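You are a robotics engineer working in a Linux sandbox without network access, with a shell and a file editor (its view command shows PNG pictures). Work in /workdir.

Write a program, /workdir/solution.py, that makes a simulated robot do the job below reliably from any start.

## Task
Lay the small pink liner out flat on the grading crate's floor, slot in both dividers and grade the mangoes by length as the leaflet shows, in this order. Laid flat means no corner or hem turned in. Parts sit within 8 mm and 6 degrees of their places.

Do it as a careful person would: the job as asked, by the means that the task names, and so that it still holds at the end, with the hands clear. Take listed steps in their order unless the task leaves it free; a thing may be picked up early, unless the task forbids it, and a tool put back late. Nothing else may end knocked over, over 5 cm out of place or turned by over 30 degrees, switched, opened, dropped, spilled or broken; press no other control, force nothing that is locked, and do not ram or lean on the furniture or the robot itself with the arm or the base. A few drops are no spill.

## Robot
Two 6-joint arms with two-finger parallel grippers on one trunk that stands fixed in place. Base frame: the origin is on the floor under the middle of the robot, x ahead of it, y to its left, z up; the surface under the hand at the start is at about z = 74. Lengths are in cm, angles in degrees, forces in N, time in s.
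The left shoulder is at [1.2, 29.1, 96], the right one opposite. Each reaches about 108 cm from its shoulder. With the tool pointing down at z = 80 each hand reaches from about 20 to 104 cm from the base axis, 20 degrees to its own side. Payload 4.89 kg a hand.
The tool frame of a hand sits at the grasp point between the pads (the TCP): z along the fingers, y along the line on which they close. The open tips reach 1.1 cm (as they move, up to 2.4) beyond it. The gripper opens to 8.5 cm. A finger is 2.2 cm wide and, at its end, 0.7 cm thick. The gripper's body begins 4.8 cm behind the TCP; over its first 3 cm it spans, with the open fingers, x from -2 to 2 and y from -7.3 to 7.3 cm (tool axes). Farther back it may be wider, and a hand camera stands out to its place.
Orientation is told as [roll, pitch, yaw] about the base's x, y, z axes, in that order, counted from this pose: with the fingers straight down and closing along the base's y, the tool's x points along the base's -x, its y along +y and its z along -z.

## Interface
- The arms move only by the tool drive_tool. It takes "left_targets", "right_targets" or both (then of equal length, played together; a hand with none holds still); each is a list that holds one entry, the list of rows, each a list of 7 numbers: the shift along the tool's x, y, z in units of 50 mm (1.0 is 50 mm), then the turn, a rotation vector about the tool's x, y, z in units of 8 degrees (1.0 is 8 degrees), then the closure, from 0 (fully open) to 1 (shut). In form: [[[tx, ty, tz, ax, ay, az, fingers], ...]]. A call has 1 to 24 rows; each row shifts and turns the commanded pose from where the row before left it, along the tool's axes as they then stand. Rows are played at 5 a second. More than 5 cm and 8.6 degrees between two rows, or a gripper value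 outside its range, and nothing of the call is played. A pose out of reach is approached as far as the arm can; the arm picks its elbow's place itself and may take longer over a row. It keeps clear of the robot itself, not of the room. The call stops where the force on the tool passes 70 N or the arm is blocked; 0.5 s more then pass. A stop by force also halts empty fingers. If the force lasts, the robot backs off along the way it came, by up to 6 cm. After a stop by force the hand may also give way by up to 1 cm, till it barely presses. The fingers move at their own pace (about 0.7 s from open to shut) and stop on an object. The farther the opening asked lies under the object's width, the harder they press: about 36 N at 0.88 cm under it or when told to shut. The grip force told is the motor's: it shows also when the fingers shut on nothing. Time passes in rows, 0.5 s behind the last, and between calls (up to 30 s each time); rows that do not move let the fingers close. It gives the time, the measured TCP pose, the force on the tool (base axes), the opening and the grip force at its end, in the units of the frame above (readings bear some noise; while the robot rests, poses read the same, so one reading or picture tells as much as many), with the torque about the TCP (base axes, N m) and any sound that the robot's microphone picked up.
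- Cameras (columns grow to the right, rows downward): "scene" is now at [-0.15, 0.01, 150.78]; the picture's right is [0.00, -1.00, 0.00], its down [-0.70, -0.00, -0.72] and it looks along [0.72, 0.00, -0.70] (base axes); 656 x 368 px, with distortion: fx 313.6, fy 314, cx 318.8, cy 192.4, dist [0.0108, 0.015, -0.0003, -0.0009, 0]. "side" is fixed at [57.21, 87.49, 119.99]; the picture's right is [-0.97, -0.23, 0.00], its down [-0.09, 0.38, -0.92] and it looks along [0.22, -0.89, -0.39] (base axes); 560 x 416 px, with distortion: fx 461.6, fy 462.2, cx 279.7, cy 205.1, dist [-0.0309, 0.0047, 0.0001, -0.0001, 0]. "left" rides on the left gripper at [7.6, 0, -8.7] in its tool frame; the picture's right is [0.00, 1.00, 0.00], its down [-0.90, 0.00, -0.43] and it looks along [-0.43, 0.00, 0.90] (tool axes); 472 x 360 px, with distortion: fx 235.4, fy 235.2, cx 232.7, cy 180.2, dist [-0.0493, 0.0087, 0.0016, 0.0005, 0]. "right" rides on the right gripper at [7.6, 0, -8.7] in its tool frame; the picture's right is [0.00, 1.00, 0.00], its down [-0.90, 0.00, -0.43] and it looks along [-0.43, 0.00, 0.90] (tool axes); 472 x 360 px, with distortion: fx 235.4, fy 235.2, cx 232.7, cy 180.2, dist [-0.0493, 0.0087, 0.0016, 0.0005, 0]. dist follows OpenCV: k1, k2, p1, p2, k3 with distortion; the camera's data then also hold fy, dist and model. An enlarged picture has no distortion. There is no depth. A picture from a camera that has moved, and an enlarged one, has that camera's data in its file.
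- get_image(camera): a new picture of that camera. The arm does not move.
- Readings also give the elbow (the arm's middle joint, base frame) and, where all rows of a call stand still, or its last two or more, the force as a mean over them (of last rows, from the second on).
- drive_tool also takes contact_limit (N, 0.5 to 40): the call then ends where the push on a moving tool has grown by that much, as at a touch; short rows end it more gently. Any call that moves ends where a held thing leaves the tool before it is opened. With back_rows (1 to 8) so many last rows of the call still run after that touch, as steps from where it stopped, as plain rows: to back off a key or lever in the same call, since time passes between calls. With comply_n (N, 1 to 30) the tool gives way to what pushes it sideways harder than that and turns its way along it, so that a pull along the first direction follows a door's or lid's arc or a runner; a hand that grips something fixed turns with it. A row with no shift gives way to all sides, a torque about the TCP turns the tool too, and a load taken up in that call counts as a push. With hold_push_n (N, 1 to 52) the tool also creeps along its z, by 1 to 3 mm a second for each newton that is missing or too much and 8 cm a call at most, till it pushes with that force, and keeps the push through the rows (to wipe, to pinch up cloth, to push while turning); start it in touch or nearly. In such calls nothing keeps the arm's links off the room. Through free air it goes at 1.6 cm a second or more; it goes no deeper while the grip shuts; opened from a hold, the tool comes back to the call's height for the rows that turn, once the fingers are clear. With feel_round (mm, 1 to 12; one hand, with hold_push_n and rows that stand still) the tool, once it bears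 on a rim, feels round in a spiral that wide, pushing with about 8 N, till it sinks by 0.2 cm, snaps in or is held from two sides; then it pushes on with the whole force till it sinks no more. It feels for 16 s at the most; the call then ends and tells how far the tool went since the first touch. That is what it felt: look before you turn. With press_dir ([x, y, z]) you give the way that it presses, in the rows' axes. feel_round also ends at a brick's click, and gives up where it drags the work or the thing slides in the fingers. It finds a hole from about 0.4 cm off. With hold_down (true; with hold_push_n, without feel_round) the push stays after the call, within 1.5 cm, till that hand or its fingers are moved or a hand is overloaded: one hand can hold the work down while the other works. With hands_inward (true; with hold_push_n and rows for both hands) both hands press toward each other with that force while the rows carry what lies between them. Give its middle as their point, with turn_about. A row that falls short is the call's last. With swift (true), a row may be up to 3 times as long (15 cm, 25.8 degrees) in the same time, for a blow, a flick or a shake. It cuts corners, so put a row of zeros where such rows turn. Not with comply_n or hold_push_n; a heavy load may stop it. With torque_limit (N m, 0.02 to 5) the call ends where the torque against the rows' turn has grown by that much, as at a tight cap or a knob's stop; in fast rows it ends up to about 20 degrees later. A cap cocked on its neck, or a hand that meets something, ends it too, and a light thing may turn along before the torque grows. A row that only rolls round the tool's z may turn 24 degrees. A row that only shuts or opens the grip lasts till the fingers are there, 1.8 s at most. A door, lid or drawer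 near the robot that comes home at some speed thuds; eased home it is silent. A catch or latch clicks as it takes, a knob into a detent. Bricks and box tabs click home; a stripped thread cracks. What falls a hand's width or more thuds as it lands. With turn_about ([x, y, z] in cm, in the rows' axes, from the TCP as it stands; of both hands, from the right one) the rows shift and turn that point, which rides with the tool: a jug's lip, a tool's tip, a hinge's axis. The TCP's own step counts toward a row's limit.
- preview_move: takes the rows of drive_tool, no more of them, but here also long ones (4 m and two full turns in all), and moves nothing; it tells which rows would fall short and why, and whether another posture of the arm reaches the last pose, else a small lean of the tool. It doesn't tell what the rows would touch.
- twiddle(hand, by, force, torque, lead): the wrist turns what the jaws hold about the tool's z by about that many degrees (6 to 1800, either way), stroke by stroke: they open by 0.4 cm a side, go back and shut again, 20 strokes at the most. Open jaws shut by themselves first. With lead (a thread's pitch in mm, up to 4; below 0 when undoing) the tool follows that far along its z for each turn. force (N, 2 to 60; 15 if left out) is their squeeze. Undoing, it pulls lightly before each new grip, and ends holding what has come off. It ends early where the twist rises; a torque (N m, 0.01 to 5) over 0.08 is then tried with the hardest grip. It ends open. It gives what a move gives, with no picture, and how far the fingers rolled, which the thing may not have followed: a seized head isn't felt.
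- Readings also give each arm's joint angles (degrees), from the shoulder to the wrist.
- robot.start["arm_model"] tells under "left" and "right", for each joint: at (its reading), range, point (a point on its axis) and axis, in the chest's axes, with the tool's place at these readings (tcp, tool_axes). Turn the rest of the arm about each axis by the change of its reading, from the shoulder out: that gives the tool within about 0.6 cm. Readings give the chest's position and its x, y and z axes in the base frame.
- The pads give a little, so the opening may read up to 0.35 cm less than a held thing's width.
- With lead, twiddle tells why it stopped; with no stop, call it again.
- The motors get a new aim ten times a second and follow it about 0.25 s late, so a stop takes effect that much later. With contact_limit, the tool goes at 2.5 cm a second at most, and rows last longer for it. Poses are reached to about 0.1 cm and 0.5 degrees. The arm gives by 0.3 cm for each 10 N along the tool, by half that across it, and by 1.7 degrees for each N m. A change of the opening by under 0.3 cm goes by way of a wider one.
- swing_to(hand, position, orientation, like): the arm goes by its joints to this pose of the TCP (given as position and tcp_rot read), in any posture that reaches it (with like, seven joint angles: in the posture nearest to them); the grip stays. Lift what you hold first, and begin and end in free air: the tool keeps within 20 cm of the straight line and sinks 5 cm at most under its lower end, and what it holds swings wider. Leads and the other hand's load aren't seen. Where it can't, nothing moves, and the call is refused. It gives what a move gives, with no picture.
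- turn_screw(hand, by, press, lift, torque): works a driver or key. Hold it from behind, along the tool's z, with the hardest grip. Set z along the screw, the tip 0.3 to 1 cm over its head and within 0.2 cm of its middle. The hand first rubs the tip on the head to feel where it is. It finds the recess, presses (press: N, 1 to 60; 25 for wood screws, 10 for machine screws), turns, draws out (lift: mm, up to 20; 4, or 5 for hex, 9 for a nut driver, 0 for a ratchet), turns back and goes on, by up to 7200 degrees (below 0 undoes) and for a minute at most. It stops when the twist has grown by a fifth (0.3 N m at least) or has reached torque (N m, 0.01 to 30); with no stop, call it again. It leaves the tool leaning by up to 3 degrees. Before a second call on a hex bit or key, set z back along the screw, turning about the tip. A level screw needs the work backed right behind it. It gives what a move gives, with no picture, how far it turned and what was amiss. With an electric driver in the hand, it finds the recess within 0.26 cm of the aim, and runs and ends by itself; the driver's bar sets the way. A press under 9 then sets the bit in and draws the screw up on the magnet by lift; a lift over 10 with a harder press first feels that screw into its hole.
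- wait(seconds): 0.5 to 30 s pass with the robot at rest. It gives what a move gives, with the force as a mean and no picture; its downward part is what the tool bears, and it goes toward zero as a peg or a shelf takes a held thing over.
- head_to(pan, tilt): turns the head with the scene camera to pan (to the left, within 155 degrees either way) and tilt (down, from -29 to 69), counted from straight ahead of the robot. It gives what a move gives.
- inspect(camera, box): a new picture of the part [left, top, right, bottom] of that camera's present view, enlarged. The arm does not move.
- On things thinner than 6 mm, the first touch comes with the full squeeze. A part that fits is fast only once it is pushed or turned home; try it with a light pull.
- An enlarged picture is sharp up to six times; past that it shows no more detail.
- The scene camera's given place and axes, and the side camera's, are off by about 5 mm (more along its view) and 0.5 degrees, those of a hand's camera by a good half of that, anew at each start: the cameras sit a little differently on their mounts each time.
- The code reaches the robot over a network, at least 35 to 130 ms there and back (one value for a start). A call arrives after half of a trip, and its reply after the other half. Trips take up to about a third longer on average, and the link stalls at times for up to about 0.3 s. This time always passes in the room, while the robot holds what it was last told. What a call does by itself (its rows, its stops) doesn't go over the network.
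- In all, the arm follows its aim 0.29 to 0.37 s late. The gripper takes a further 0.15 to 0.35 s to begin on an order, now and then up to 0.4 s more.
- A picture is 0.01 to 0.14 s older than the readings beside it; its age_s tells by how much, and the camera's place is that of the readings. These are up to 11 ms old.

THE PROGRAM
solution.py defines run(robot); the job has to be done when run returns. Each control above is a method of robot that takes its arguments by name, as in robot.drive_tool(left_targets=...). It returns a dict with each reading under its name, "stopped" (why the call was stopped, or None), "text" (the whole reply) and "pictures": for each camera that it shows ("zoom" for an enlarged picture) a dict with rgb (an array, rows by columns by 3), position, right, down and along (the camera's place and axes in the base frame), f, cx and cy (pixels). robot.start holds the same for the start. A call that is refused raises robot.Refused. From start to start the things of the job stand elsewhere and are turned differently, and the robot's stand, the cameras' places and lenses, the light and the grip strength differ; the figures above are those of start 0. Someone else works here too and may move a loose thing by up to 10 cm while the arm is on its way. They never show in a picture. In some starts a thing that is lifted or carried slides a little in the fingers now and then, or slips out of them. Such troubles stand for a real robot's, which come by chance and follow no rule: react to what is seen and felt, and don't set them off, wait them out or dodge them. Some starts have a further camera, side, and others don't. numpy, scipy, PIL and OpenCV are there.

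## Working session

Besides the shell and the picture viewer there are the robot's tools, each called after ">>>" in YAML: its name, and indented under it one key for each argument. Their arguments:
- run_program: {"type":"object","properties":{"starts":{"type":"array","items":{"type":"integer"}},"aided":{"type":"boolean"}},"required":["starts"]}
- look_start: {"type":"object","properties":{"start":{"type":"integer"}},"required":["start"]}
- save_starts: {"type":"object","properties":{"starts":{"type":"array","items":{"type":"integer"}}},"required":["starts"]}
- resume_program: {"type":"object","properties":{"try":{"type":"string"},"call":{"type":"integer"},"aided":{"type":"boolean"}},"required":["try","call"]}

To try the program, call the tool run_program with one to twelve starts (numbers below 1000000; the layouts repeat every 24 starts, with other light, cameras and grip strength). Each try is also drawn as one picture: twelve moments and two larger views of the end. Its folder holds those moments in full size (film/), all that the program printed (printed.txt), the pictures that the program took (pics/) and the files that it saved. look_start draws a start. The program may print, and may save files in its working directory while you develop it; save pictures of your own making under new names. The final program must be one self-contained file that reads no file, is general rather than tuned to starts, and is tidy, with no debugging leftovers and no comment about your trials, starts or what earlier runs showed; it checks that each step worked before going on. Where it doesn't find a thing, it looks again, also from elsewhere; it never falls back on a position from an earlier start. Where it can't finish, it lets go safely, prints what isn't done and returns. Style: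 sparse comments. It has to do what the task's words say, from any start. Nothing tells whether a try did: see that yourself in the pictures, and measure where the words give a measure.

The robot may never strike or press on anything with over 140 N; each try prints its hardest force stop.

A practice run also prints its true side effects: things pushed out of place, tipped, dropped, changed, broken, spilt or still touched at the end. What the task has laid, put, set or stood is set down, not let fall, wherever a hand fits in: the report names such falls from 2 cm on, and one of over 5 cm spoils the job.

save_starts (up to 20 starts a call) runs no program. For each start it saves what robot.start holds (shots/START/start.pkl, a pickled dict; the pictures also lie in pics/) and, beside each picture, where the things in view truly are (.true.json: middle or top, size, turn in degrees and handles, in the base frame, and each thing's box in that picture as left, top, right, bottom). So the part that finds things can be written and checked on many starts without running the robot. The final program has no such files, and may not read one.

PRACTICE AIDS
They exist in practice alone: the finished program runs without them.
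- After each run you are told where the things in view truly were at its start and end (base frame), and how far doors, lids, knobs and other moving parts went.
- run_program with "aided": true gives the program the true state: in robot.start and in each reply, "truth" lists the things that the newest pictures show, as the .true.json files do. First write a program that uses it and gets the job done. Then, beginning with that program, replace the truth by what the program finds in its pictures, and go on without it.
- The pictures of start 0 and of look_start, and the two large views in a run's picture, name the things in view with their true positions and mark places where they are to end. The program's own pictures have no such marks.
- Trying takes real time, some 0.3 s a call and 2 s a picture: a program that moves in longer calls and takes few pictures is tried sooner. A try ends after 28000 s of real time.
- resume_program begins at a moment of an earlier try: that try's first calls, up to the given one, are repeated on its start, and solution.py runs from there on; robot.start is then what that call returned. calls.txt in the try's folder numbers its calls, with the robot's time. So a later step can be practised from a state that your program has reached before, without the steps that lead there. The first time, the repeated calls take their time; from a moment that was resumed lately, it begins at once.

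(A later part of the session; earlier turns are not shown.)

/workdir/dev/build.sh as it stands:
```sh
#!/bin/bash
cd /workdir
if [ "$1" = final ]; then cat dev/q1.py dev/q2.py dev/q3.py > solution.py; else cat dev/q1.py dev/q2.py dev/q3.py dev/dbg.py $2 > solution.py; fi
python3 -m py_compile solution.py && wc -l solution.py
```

```bash
cd /workdir; cat dev/q2.py; cat dev/dbg.py; cat dev/score.py
```

```text
# ---------------------------------------------------------------- pictures

def ramp(values, low, high):
    return np.clip((values - low) / (high - low), 0, 1)


def colour_maps(rgb):
    """How much each pixel looks like each kind of thing, from 0 to 1."""
    light = rgb.max(-1) + 6
    r, g, b = np.moveaxis(rgb, -1, 0) / light
    skin = ramp(g - r, 0.03, 0.22) * ramp(g - b, -0.05, 0.08)
    net = ramp(g - b, 0.25, 0.48) * ramp(g - r, -0.2, -0.08) * (1 - skin)
    return {'crate': ramp(g - b, 0.3, 0.55) * ramp(g - r, 0.25, 0.1),
            'yellow': ramp(g - b, 0.35, 0.6) * ramp(g - r, 0.0, -0.1),
            'liner': ramp(r - g, 0.18, 0.45) * ramp(b, 0.15, 0.35) * ramp(b - g, -0.4, -0.2),
            'divider': ramp(r - g, 0.22, 0.45) * ramp(g - b, -0.05, 0.15),
            'net': cv2.morphologyEx(net, cv2.MORPH_CLOSE, np.ones((3, 3))),
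            'skin': skin,
            'warm': ramp(r - b, 0.15, 0.35),
            'wood': ramp(r - b, 0.15, 0.3) * ramp(g - b, 0.5, 0.35) * ramp(light / np.percentile(light, 95), 0.4, 0.55),
            'hole': -np.log(np.maximum(2 * rgb[..., 1] - rgb[..., 2], 20))}


class View:
    """An undistorted picture and the pose of its camera."""

    def __init__(self, picture, mount=np.eye(4)):
        self.lens = np.array([[picture['f'], 0, picture['cx']],
                              [0, picture.get('fy', picture['f']), picture['cy']], [0, 0, 1]], float)
        self.given = frame(picture['position'], np.transpose([picture[k] for k in ('right', 'down', 'along')]))
        self.pose = self.given @ mount
        rgb = cv2.undistort(np.ascontiguousarray(picture['rgb']), self.lens,
                            np.array(picture.get('dist', [0] * 5), float))
        self.maps = colour_maps(cv2.GaussianBlur(rgb.astype(np.float32), (0, 0), 0.6))
        self.maps['seen'] = np.pad(np.ones_like(self.maps['hole'][3:-3, 3:-3]), 3)

    @property
    def eye(self):
        return self.pose[:3, 3]

    def project(self, points):
        ahead = local(self.pose, points) @ self.lens.T
        return (ahead[..., :2] / np.maximum(ahead[..., 2:], 0.5)).astype(np.float32)

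    def sample(self, name, points):
        pixels = self.project(points)
        return cv2.remap(self.maps[name], pixels.reshape(len(pixels), -1, 2), None,
                         cv2.INTER_LINEAR).reshape(pixels.shape[:-1])

    def hide(self, points):
        hull = cv2.convexHull(self.project(points).round().astype(np.int32))
        cv2.fillConvexPoly(self.maps['seen'], hull, 0)
        cv2.polylines(self.maps['seen'], [hull], True, 0, 7)

    def hide_hand(self, pose, opening):
        finger = finger_outline(opening)
        linkage = np.vstack([finger[5:], (1.9, opening / 2 + 0.3, finger[4, 2]), (1.9, 0.8, -8)])
        pad = np.vstack([finger[:5], (1.1, opening / 2, finger[4, 2]), (1.1, *finger[5, 1:])])
        palm = np.array([(1.9, 0, -5.5), (1.9, 3, -5.5), (1.9, 3, -8), (1.9, 0, -8)])
        for side, part in product((-1, 1), (pad, linkage, palm)):
            self.hide(place(pose, np.vstack([part * (k, side, 1) for k in (-1, 1)])))

    def outline(self, points, count):
        """Spots along the silhouette of a convex thing, and the outward direction at each."""
        ring = points[cv2.convexHull(self.project(points), returnPoints=False)[:, 0]]
        sides = np.roll(ring, -1, 0) - ring
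        normals = np.cross(sides, unit(ring - self.eye))
        lengths = np.linalg.norm(normals, axis=1)
        shares = np.sqrt(lengths * lengths.mean())
        marks = np.interp((np.arange(count) + 0.5) / count, np.r_[0, np.cumsum(shares)] / shares.sum(),
                          np.arange(len(ring) + 1))
        index = marks.astype(int)
        return ring[index] + (marks - index)[:, None] * sides[index], unit(normals[index])

    def edges(self, name, spots, outward, reach):
        """Offset of the edge at each spot, how clear the edge is, and whether the spot is in sight."""
        offsets = np.linspace(-1.5, 1.5, 37) * reach
        points = spots[:, None] + offsets[:, None] * outward[:, None]
        profile, seen = self.sample(name, points), self.sample('seen', points) > 0.99
        width = int(np.clip(0.35 / (offsets[1] - offsets[0]), 2, 6))
        kernel = np.r_[np.ones(width), 0, -np.ones(width)][None] / width
        drop = (cv2.filter2D(profile, -1, kernel) * cv2.erode(seen.astype(np.uint8), np.ones(kernel.shape)))[:, 6:-6]
        best = (drop * (1 - 0.4 * (offsets[6:-6] / reach) ** 2)).argmax(1)
        near = np.abs(np.arange(25) - best[:, None]) <= 2
        strength = drop[np.arange(len(spots)), best]
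        weights = near * np.maximum(drop - 0.7 * strength[:, None], 1e-6)
        return weights @ offsets[6:-6] / weights.sum(1), strength, seen[:, 12:-12].all(1)


@dataclass
class Fit:
    pose: np.ndarray
    support: float
    in_sight: float


def fit(view, shape, pose, reach=1.5, free=(0, 1, 5)):
    """Move a shape, in the free ones of its six degrees of freedom, onto the edges that a view shows.

    A shape is a list of convex parts: (colour map, points, number of spots on the outline).
    """
    for span in np.geomspace(reach, 0.45, 6):
        found = []
        for name, points, count in shape:
            spots, outward = view.outline(place(pose, points), count)
            found.append((spots, outward, *view.edges(name, spots, outward, span)))
        spots, outward, offsets, strength, seen = map(np.concatenate, zip(*found))
        normals = outward @ pose[:3, :3]
        slopes = np.c_[normals, np.cross(local(pose, spots), normals) / 10][:, free]
        step, trust = np.zeros(6), ramp(strength, 0.15, 0.5)
        for scale in span * np.array([1.0, 0.6, 0.4, 0.4]):
            weighted = slopes.T * trust / (1 + ((offsets - slopes @ step[free,]) / scale) ** 2) ** 2
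            step[free,] = np.linalg.solve(weighted @ slopes + 0.1 * np.eye(len(free)), weighted @ offsets)
        pose = pose @ frame(step[:3], Rotation.from_rotvec(step[3:] / 10).as_matrix())
    pixel = np.linalg.norm(spots - view.eye, axis=1) / view.lens[0, 0]
    votes = trust * np.exp(-((offsets - slopes @ step[free,]) / (0.1 + pixel)) ** 2)
    return Fit(pose, votes[seen].sum() / max(seen.sum(), len(seen) / 3), seen.mean())


def best_fit(view, shape, guesses, **options):
    return max((fit(view, shape, guess, **options) for guess in guesses), key=lambda found: found.support)


def rounded_ring(half_x, half_y, radius, z):
    angles = np.radians(np.add.outer((0, 90, 180, 270), np.linspace(0.1, 89.9, 6)).ravel())
    ring = np.c_[np.cos(angles), np.sin(angles)]
    return np.c_[radius * ring + np.sign(ring) * (half_x - radius, half_y - radius), np.full(len(ring), z)]


HOLE_PITCH = np.array([3.497, 2.072, 0.0])
CRATE_RINGS = ((20.24, 14.52, 4.45, RIM - 0.2), (20.2, 14.5, 4.4, RIM - 1.8), (18.6, 12.9, 3.1, TABLE))
CRATE_SHAPE = [('crate', np.vstack([rounded_ring(*ring) for ring in CRATE_RINGS]), 120)]
LINER_SHAPE = [('liner', box(*LINER), 100)]
DIVIDER_SHAPE = [('divider', box(*DIVIDER), 80)]

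# Rough templates: colour maps, height, length, width and how many finds to keep.
CRATE_PATCH = (('yellow',), RIM - 2, 40, 29, 2)
LINED_CRATE_PATCH = (('yellow', 'liner'), RIM - 2, 40, 29, 2)
LINER_PATCH = (('liner',), TABLE, *LINER, 2)
HOLDER_PATCH = (('divider',), IN_HOLDER, 22, 6, 8)
MANGO_PATCH = (('net', 'skin'), FLOOR + 2, 10.5, 4.5, 13)

# Rings along a mango: x, y, z and radius, as fractions of its size.
MANGO_RINGS = (('net', 48, ((-0.402, -0.063, 0.121, 0.182), (-0.321, -0.032, 0.043, 0.371),
                            (-0.147, 0.011, 0.005, 0.472), (0.122, 0.011, 0.09, 0.497),
                            (0.287, -0.026, 0.121, 0.481), (0.363, -0.034, 0.107, 0.426))),
               ('skin', 10, ((-0.469, -0.133, -0.02, 0.065), (-0.416, -0.073, 0.01, 0.19))),
               ('skin', 16, ((0.357, -0.03, 0.303, 0.256), (0.419, -0.068, 0.109, 0.253), (0.476, -0.097, 0.159, 0.049))))


def mango_shape(grade, side):
    """The net, tip and stem end of a mango that lies on this side (1 or -1)."""
    angles = np.linspace(0, 2 * np.pi, 16, endpoint=False)
    size, shape = (grade.length, side * grade.width, grade.height), []
    for name, count, rings in MANGO_RINGS:
        x, y, z, radius = np.transpose(rings)[..., None]
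        x = x + 0.06 * (side < 0) * (np.abs(np.abs(x) - 0.385) < 0.033)
        across, up = radius * np.cos(angles), radius * np.sin(angles)
        points = np.stack([x + 0.035 * across - (0.152 * x + 0.013) * up, y + across, z + up], -1)
        shape.append((name, points.reshape(-1, 3) * size @ turned('y', grade.nod).T, count))
    return shape


def patches(view, names, z, length, width, limit):
    """Poses, best first, where a rectangle at that height stands out in the named colours."""
    x, y = np.meshgrid(np.arange(40, 135, 0.5), np.arange(-90, 80, 0.5))
    points = np.stack([x, y, np.full_like(x, z)], -1)
    plan = sum(view.sample(name, points) for name in names) * view.sample('seen', points)
    u, v = np.meshgrid(*[np.arange(-int(length * 1.3 + 6), int(length * 1.3 + 6) + 1) / 2] * 2)
    yaws, scores = np.arange(0, 180, 5 if length > 15 else 15), []
    for cos, sin in zip(np.cos(np.radians(yaws)), np.sin(np.radians(yaws))):
        gap = rounded_distance(u * cos + v * sin, v * cos - u * sin, length / 2, width / 2, 0)
        inside, around = ramp(gap, 0.25, -0.25), ramp(np.abs(gap - 1.7), 1.0, 0.5)
        scores.append(cv2.filter2D(plan, -1, inside / inside.sum() - around / around.sum(),
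                                   borderType=cv2.BORDER_CONSTANT))
    best, found = np.max(scores, 0), []
    while len(found) < limit and best.max() > 0.25:
        peak = np.unravel_index(best.argmax(), best.shape)
        found.append(level(x[peak], y[peak], z, yaws[np.argmax([score[peak] for score in scores])]))
        along, across, _ = np.moveaxis(np.abs(local(found[-1], points)), -1, 0)
        best[(along < 0.7 * length) & (across < 0.5 * width + 2)] = 0
    return found


def on_table(view, pose, length, width):
    """Whether bare wood shows around a rectangle."""
    corners = box(length + 6, width + 6)[[0, 2, 6, 4]]
    ring = place(pose, np.linspace(corners, np.roll(corners, 1, 0), 12))
    seen = view.sample('seen', ring)
    return (view.sample('wood', ring) * seen).sum() > 0.38 * max(seen.sum(), 16)


# ---------------------------------------------------------------- recognising

def floor_holes(view, crate):
    """The holes in the crate's floor that a view shows, and the pixels at their middles."""
    cells = np.array(list(product(range(-5, 6), range(-5, 6), [0])))
    inner = np.abs(cells).max(1) < 5
    grid = cells * HOLE_PITCH + (FLOOR + 0.1) * UP
    cross = grid[:, None] + np.array([(0, 0, 0), (0, 0.5, 0), (0, -0.5, 0), (0.5, 0, 0), (-0.5, 0, 0)]) * HOLE_PITCH

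    def match(pose):
        points = place(pose, cross)
        contrast = view.sample('hole', points) @ (1, -0.25, -0.25, -0.25, -0.25)
        return ((np.clip(contrast, 0, 0.3) - 0.1) * view.sample('seen', points).min(1)) @ (2 * inner - 1)

    shifts = product(np.linspace(-1.2, 1.2, 7), np.linspace(-1.0, 1.0, 9), range(-2, 3))
    crate = max((crate @ level(x, y, 0, yaw) for x, y, yaw in shifts), key=match)
    patch = np.array(list(product(np.linspace(-1.5, 1.5, 25), np.linspace(-0.9, 0.9, 19), [0])))
    middles = holes = grid[inner]
    for _ in range(3):
        points = place(crate, middles[:, None] + patch)
        values = view.sample('hole', points)
        low, high = np.percentile(values, (25, 92), axis=1, keepdims=True)
        weights = ramp((values - low) / (high - low + 1e-3), 0.3, 0.7) + 1e-6
        middles = middles + weights @ patch / weights.sum(1, keepdims=True)
    good = (view.sample('seen', points).min(1) > 0.99) & ((high - low)[:, 0] > 0.12)
    if good.any():
        good &= np.linalg.norm(middles - holes - np.median((middles - holes)[good], axis=0), axis=1) < 0.6
    return holes[good], view.project(place(crate, middles[good]))


def calibrate(views, crate):
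    """Crate pose and each hand camera's error of mounting, from (hand, view) pairs over the empty crate."""
    found = [floor_holes(view, crate) for _, view in views]
    if sum(len(holes) < 15 for holes, _ in found) > 1:
        return None

    def unpack(values):
        mounts = {hand: frame(v[:3], Rotation.from_rotvec(v[3:], degrees=True).as_matrix())
                  for hand, v in zip(SHOULDER, values[3:].reshape(2, 6))}
        return crate @ level(values[0], values[1], 0, values[2]), mounts

    def errors(values):
        pose, mounts = unpack(values)
        parts = [values[3:] / 0.35]
        for (hand, view), (holes, pixels) in zip(views, found):
            ahead = local(view.given @ mounts[hand], place(pose, holes)) @ view.lens.T
            parts.append(0.25 * np.arcsinh((ahead[:, :2] / ahead[:, 2:] - pixels).ravel() / 0.3))
        return np.concatenate(parts)

    result = least_squares(errors, np.zeros(15))
    return unpack(result.x) if np.percentile(np.abs(result.fun), 90) < 0.55 else None


def rib_contrast(view, crate):
    """How much the walls vary where the slots' ribs stand if the crate points this way."""
    points = place(crate, [[(slot + x, y, 82.3) for x in np.linspace(-1, 1, 11)]
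                           for slot, y in product(SLOTS, (-11.6, 11.6))])
    seen = view.sample('seen', points).min(1) > 0.99
    return view.sample('hole', points).std(1) @ seen / max(seen.sum(), 1)


def see_crate(view, guess):
    guesses = [at_height(pose, 0) @ level(x, y) for pose in patches(view, *LINED_CRATE_PATCH)
               for x, y in product((-4, 0, 4), repeat=2)]
    found = best_fit(view, CRATE_SHAPE, [guess] + guesses, reach=2.5)
    return facing(found.pose, yaw_of(guess)) if found.support > 0.4 and found.in_sight > 0.45 else None


def see_flat_liner(view, guess):
    """The liner's pose, if its whole outline lies open at the height of the guess."""
    guesses = [guess] + patches(view, ('liner',), guess[2, 3], *LINER, 1)
    found = best_fit(view, LINER_SHAPE, guesses, reach=2.5)
    corners = box(LINER[0] - 2, LINER[1] - 2)[[0, 2, 6, 4]]
    hems = place(found.pose, np.linspace(corners, np.roll(corners, 1, 0), 30))
    bare = (view.sample('liner', hems) < 0.25) & (view.sample('seen', hems) > 0.99)
    if found.support > 0.45 and found.in_sight > 0.7 and bare.sum() < 3:
        return facing(found.pose, yaw_of(guess))
    return None


def see_table_edge(view, sheet):
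    """A pose on the table's near edge, in front of the sheet and pointing into the table."""
    x, y = np.meshgrid(sheet[0, 3] + np.arange(-36, 0, 0.1), np.linspace(-18, 18, 73))
    points = np.stack([x, y + sheet[1, 3], np.full_like(x, TABLE)], -1)
    seen = cv2.erode(view.sample('seen', points), np.ones((1, 15))) > 0.99
    wood = view.sample('warm', points) * (cv2.dilate(view.sample('liner', points), np.ones((3, 9))) < 0.6)
    rise = cv2.filter2D(wood, -1, np.r_[-np.ones(6), 0, np.ones(6)][None] / 6) * seen
    clear = rise.max(1) > 0.4
    xs, ys = x[0, rise.argmax(1)][clear], y[clear, 0]
    near = np.abs(xs - np.median(xs)) < 1 if clear.any() else clear
    if near.sum() < 12:
        return None
    slope, offset = np.polyfit(ys[near], xs[near], 1)
    return level(offset, sheet[1, 3], TABLE, -np.degrees(np.arctan(slope)))


def see_spare_dividers(view, scene):
    fits = [fit(view, DIVIDER_SHAPE, at_height(pose, IN_HOLDER), 1.2)
            for pose in patches(view, ('divider',), IN_HOLDER + 3.4, 22, 1.0, 6) if not scene.in_crate(pose)]
    found = []
    for one in sorted(fits, key=lambda one: -one.support):
        if one.support > 0.35 and all(abs(local(pose, one.pose[:3, 3])[1]) > 2 for pose in found):
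            found.append(one.pose)
    return found


def slot_filled(view, slot):
    """Whether an orange top edge crosses the liner along this slot."""
    points = [[(x, y, DIVIDER[2] / 2) for y in np.linspace(-3.5, 3.5, 71)] for x in np.linspace(-5, 5, 21)]
    bluish = view.sample('hole', place(slot, points))
    beside = np.minimum(np.percentile(bluish[:, :30], 80, axis=1), np.percentile(bluish[:, 41:], 80, axis=1))
    return np.median(beside - bluish[:, 30:41].min(1)) > 0.3


def plain_to_see(view, mango, scene):
    """Whether a view looks steeply and with nothing in between at all of a mango."""
    grade = mango.grade
    top = place(mango.pose, list(product(np.linspace(-0.5, 0.5, 7) * (grade.length - 1.5),
                                         (1 - grade.width / 2, grade.width / 2 - 1), [0])))
    rays = top + np.linspace(0, 14, 29)[:, None, None] * unit(view.eye - top)
    return (unit(view.eye - mango.pose[:3, 3])[2] > 0.83 and view.sample('seen', top).min() > 0.99
            and Scene(scene.crate, scene.slotted).distance(rays).min() > -0.45)


def see_mangoes(view, scene, bay):
    """The mangoes that a view shows plainly in a bay or on the table, each with the grade that suits its outline."""
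    found = []
    berths = [scene.berth(bay, row) for row in ROWS] if bay else []
    for patch in patches(view, *MANGO_PATCH) + [mango.pose for mango in scene.mangoes] + berths:
        if (unit(view.eye - patch[:3, 3])[2] < 0.8 or scene.bay_of(patch) is not bay
                or any(apart(other.pose, patch) < 2.5 for other in found)):
            continue
        ground = FLOOR if bay else TABLE
        fits = {(grade, side): best_fit(view, mango_shape(grade, side),
                                        [at_height(patch, ground + grade.middle) @ level(yaw=turn) for turn in (0, 180)],
                                        reach=2.0) for grade, side in product(GRADES, (1, -1))}
        (grade, side), best = max(fits.items(), key=lambda item: item[1].support)
        mango = Mango(grade, best.pose, side)
        expected = any(agree(known.pose, mango.pose, 1.5, 15) for known in scene.of(grade))
        if (best.support > (0.36 if expected else 0.46) and plain_to_see(view, mango, scene)
                and all(apart(other.pose, mango.pose) > 3.5 for other in found)):
            found.append(mango)
    return found


class Eyes:
    """The cameras, and the arms as far as they carry them about."""

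    def __init__(self, robot, arms):
        self.robot, self.arms, self.mounts = robot, arms, {}

    def view(self, camera):
        view = View(self.robot.get_image(camera=camera)['pictures'][camera], self.mounts.get(camera, np.eye(4)))
        if camera in SHOULDER:
            view.hide_hand(self.arms.pose(camera), self.arms.width(camera))
        return view

    def view_from(self, hand, pose):
        if pose is not None:
            self.arms.travel(hand, pose, FULL_OPENING)
        return self.view(hand)

    def look(self, hand, target, distance, yaws=(0,)):
        self.arms.make_room(hand)
        return self.view_from(hand, view_pose(hand, target, distance, yaws, homeward(hand, target)))

    def look_sideways(self, hand, target, distance, slant):
        """Look from the hand's own side at what the other hand holds."""
        back = unit(np.array([-slant, np.sign(SHOULDER[hand][1]), 0]))
        yaw = np.degrees(np.arctan2(-back[1], -back[0]))
        return self.view_from(hand, view_pose(hand, target, distance, (yaw, yaw + 180), back, 50))

    def overviews(self):
        for hand in SHOULDER:
            self.arms.rest(hand)
        self.robot.head_to(pan=0, tilt=45)
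        yield self.view('scene')
        for hand, y in (('right', -40), ('right', -5), ('left', 30)):
            yield self.look(hand, np.array([85, y, TABLE]), 48)

    def sightings(self, template, crate=None):
        """Rough poses of what is like the template and not in the crate, from one overview after another."""
        for view in self.overviews():
            if crate is not None:
                view.hide(place(crate, CRATE_SHAPE[0][1]))
            yield from (pose for pose in patches(view, *template) if on_table(view, pose, *template[2:4]))


import pickle, builtins, sys, functools, time as _time
_LOG = open('log.txt', 'w', buffering=1)
_S = dict(log=[], truth=[], t=0.0, job=None, n=0, calls=0)
def L(*a): builtins.print('%5.0f' % _S['t'], *a, file=_LOG)
def _p(P): return 'None' if P is None else '(%.2f %.2f %.1f %.1f)' % (*P[:3, 3], yaw_of(P))
def _true(name, near=None):
    out = []
    for t in _S['truth']:
        if name not in t['name']: continue
        if 'own_corners' in t:
            K = np.array(t['own_corners']); d = K[1] + K[2] - K[0] - K[3]
            out.append((level(*K.mean(0), np.degrees(np.arctan2(d[1], d[0]))), 'z%.1f open%.2f' % (t['top_z'], t['lies_open'])))
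        elif 'top' in t: out.append((level(*t['top'][:2], 0, t['yaw']), ''))
        else: out.append((level(*t['centre'], t['yaw']), t['name'][:3] + ' t%d' % t['tilt']))
    return min(out, key=lambda o: apart(o[0], near)) if out else None
def _err(name, P, period=180):
    o = None if P is None else _true(name, P)
    if o is None: return _p(P)
    return _p(P) + ' err[%.2f %.2f %.2f %.1f] %s' % (*local(o[0], P[:3, 3]), wrap(yaw_of(P) - yaw_of(o[0]), period), o[1])
class _Robot:
    def __init__(s, r): s.r = r; s.start = r.start; s.Refused = r.Refused
    def __getattr__(s, name):
        def call(**k):
            r = getattr(s.r, name)(**k); _S['calls'] += 1
            _S['t'] = r.get('time_s', _S['t'])
            if name == 'drive_tool' and (r['stopped'] or 'reach' in r['text'] or 'body' in r['text']):
                h = 'left' if 'left_targets' in k else 'right'
                L('  !', h, 'call', _S['calls'], sys._getframe(2).f_code.co_name, repr(r['stopped'])[:110], '' if r['stopped'] else r['text'][:160].replace('\n', ' '), r[h + '_position'], r[h + '_force'])
            if name == 'get_image':
                _S['truth'] = r.get('truth', []); _S['n'] += 1; a = _S['job'].arms
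                f = sys._getframe(2)
                while f.f_code.co_name in ('view', 'view_from', 'look', 'inner'): f = f.f_back
                _S['log'].append(dict(tag=f.f_code.co_name, camera=k['camera'], truth=_S['truth'], call=_S['calls'], tools={h: a.pose(h) for h in SHOULDER}, widths={h: a.width(h) for h in SHOULDER},
                                      mounts=dict(_S['job'].eyes.mounts), scene=pickle.dumps(dict(crate=_S['job'].scene.crate, slotted=_S['job'].scene.slotted, mangoes=[(m.grade.name, m.pose, m.side) for m in _S['job'].scene.mangoes]))))
            return r
        return call
def _wrap(owner, name, show):
    f = owner[name] if isinstance(owner, dict) else getattr(owner, name)
    def inner(*a, **k):
        r = f(*a, **k)
        try: L('c%d p%d' % (_S['calls'], _S['n'] - 1), name, show(r, *a))
        except Exception as x: L(name, 'LOGFAIL', repr(x))
        return r
    if isinstance(owner, dict): owner[name] = inner
    else: setattr(owner, name, inner)
_G = globals(); _fits = []
_bf = best_fit
def best_fit(*a, **k):
    r = _bf(*a, **k); _fits.append(r); del _fits[:-1]; return r
_f0 = fit
def fit(*a, **k):
    r = _f0(*a, **k); who = sys._getframe(1).f_code.co_name
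    if who in ('slide', 'take_mango', 'look_into_bay'): L('  fit', who, 'sup %.2f seen %.2f shift %.2f turn %.1f' % (r.support, r.in_sight, apart(r.pose, a[2]), wrap(yaw_of(r.pose) - yaw_of(a[2]))))
    return r
_sup = lambda: 'sup %.2f seen %.2f' % (_fits[-1].support, _fits[-1].in_sight)
_wrap(_G, 'see_crate', lambda r, *a: _err('floor', r) + ' ' + _sup())
_wrap(_G, 'floor_holes', lambda r, *a: len(r[0]))
_wrap(_G, 'calibrate', lambda r, *a: r and _err('floor', r[0]))
_wrap(Job, 'orient_crate', lambda r, *a: _err('floor', r, 360))
_wrap(_G, 'see_flat_liner', lambda r, *a: _err('liner', r) + ' ' + _sup())
_wrap(_G, 'see_table_edge', lambda r, *a: _p(r))
_wrap(Job, 'scoop', lambda r, j, *a: (r, j.arms.width('left')))
_wrap(_G, 'see_spare_dividers', lambda r, *a: [_err('divider', p) for p in r])
_wrap(_G, 'slot_filled', lambda r, v, s: (bool(r), _err('divider', s)))
_wrap(_G, 'divider_hop', lambda r, s, h, src, x: (h, x, round(float(r.value), 2)))
_wrap(Job, 'take_divider', lambda r, j, s, hop: (r, j.arms.width(hop.hand)))
_wrap(Job, 'see_grasp', lambda r, j, h, g: _err('divider', j.arms.pose(h) @ np.linalg.inv(r)) + ' change %s ' % (np.linalg.inv(r)[:3, 3] - np.linalg.inv(g)[:3, 3]).round(2) + _sup())
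_wrap(Arms, 'touch', lambda r, a, h, *x: '%s left %.2f F %s' % (sys._getframe(2).f_code.co_name, r, a.state[h + '_force']))
_wrap(Arms, 'grip_softly', lambda r, a, h, w: (r, 'w %.2f of %.2f' % (a.width(h), w), a.squeeze(h)))
def _m(m, sc):
    s = m.grade.name[:3] + ('' if m.side > 0 else '~')
    o = _true('mango', m.pose)
    e = '' if o is None else ' e[%.1f %.1f %.0f %s]' % (*local(o[0], m.pose[:3, 3])[:2], wrap(yaw_of(m.pose) - yaw_of(o[0])), o[1] if o[1][:3] != m.grade.name[:3] else o[1][4:])
    if sc.in_crate(m.pose): return s + '<%.2f %.2f %.1f>' % (local(sc.crate, m.pose[:3, 3])[0] - m.grade.bay, local(sc.crate, m.pose[:3, 3])[1], wrap(yaw_of(m.pose) - yaw_of(sc.crate))) + e
    return s + '(%.0f %.0f)' % tuple(m.pose[:2, 3]) + e
_wrap(_G, 'see_mangoes', lambda r, v, sc, b: ' '.join(_m(m, sc) for m in r))
_cm = Job.carry_mango
def _carry(j, m, hop, planner):
    L('CARRY', m.grade.name, _p(m.pose), '->', _p(hop.goal), hop.hand, '%.2f' % hop.value, Rotation.from_matrix(hop.grasp[:3, :3] @ DOWN).as_euler('yxz', degrees=True).round(), 'call', _S['calls'])
    r = _cm(j, m, hop, planner)
    if not r: L('CARRY FAILED')
    return r
Job.carry_mango = _carry
_ji = Job.__init__
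def _init(j, r): _ji(j, r); _S['job'] = j
Job.__init__ = _init
_run = run
def run(robot):
    try: _run(_Robot(robot))
    finally:
        L('END')
        try:
            r = robot.get_image(camera='scene'); _S['log'].append(dict(tag='end', camera='scene', truth=r.get('truth', []), tools={}, widths={}))
        finally: pickle.dump(_S['log'], open('log.pkl', 'wb'))
import sys,re,glob; sys.path.insert(0,'/workdir/dev')
from vt import *
for r in sorted(glob.glob('/workdir/runs/%s_*'%sys.argv[1])):
    L=pickle.load(open(r+'/log.pkl','rb')); T=L[-1]['truth']; C=tcrate(T); log=open(r+'/log.txt').read()
    if C is None: print(r[-9:],'no truth'); continue
    out=[]
    for t in T:
        if 'mango' in t['name']:
            g=[g for g in GRADES if t['name'].startswith(g.name)][0]; x,y,_=local(C,t['centre'])
            out.append((np.hypot(x-g.bay,min(abs(y-r) for r in ROWS)),abs(wrap(t['yaw']-yaw_of(C))),t['tilt']-(16 if g.name=='short' else 6)))
    o=np.array(out); lin=[t for t in T if 'liner' in t['name']][0]; K=local(C,np.array(lin['own_corners'])); d=K[1]+K[2]-K[0]-K[3]
    print(r.split('start')[1],'n%d'%len(o),'pos %.2f yaw %.1f tilt %d'%(o[:,0].max(),o[:,1].max(),abs(o[:,2]).max()),'| liner %.2f %.1f'%(np.hypot(*K.mean(0)[:2]),wrap(np.degrees(np.arctan2(d[1],d[0])),180)),
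      '| carries',log.count('CARRY ')-log.count('CARRY FAILED'),'failed',log.count('CARRY FAILED'),'left',log.count('left the tool'),'slides',log.count('touch slide'),'div',log.count('take_divider ('),'pics',len(L),open(r+'/printed.txt').read().strip()[-60:])
```

```bash
cd /workdir; dev/build.sh
```

```text
1348 solution.py
```

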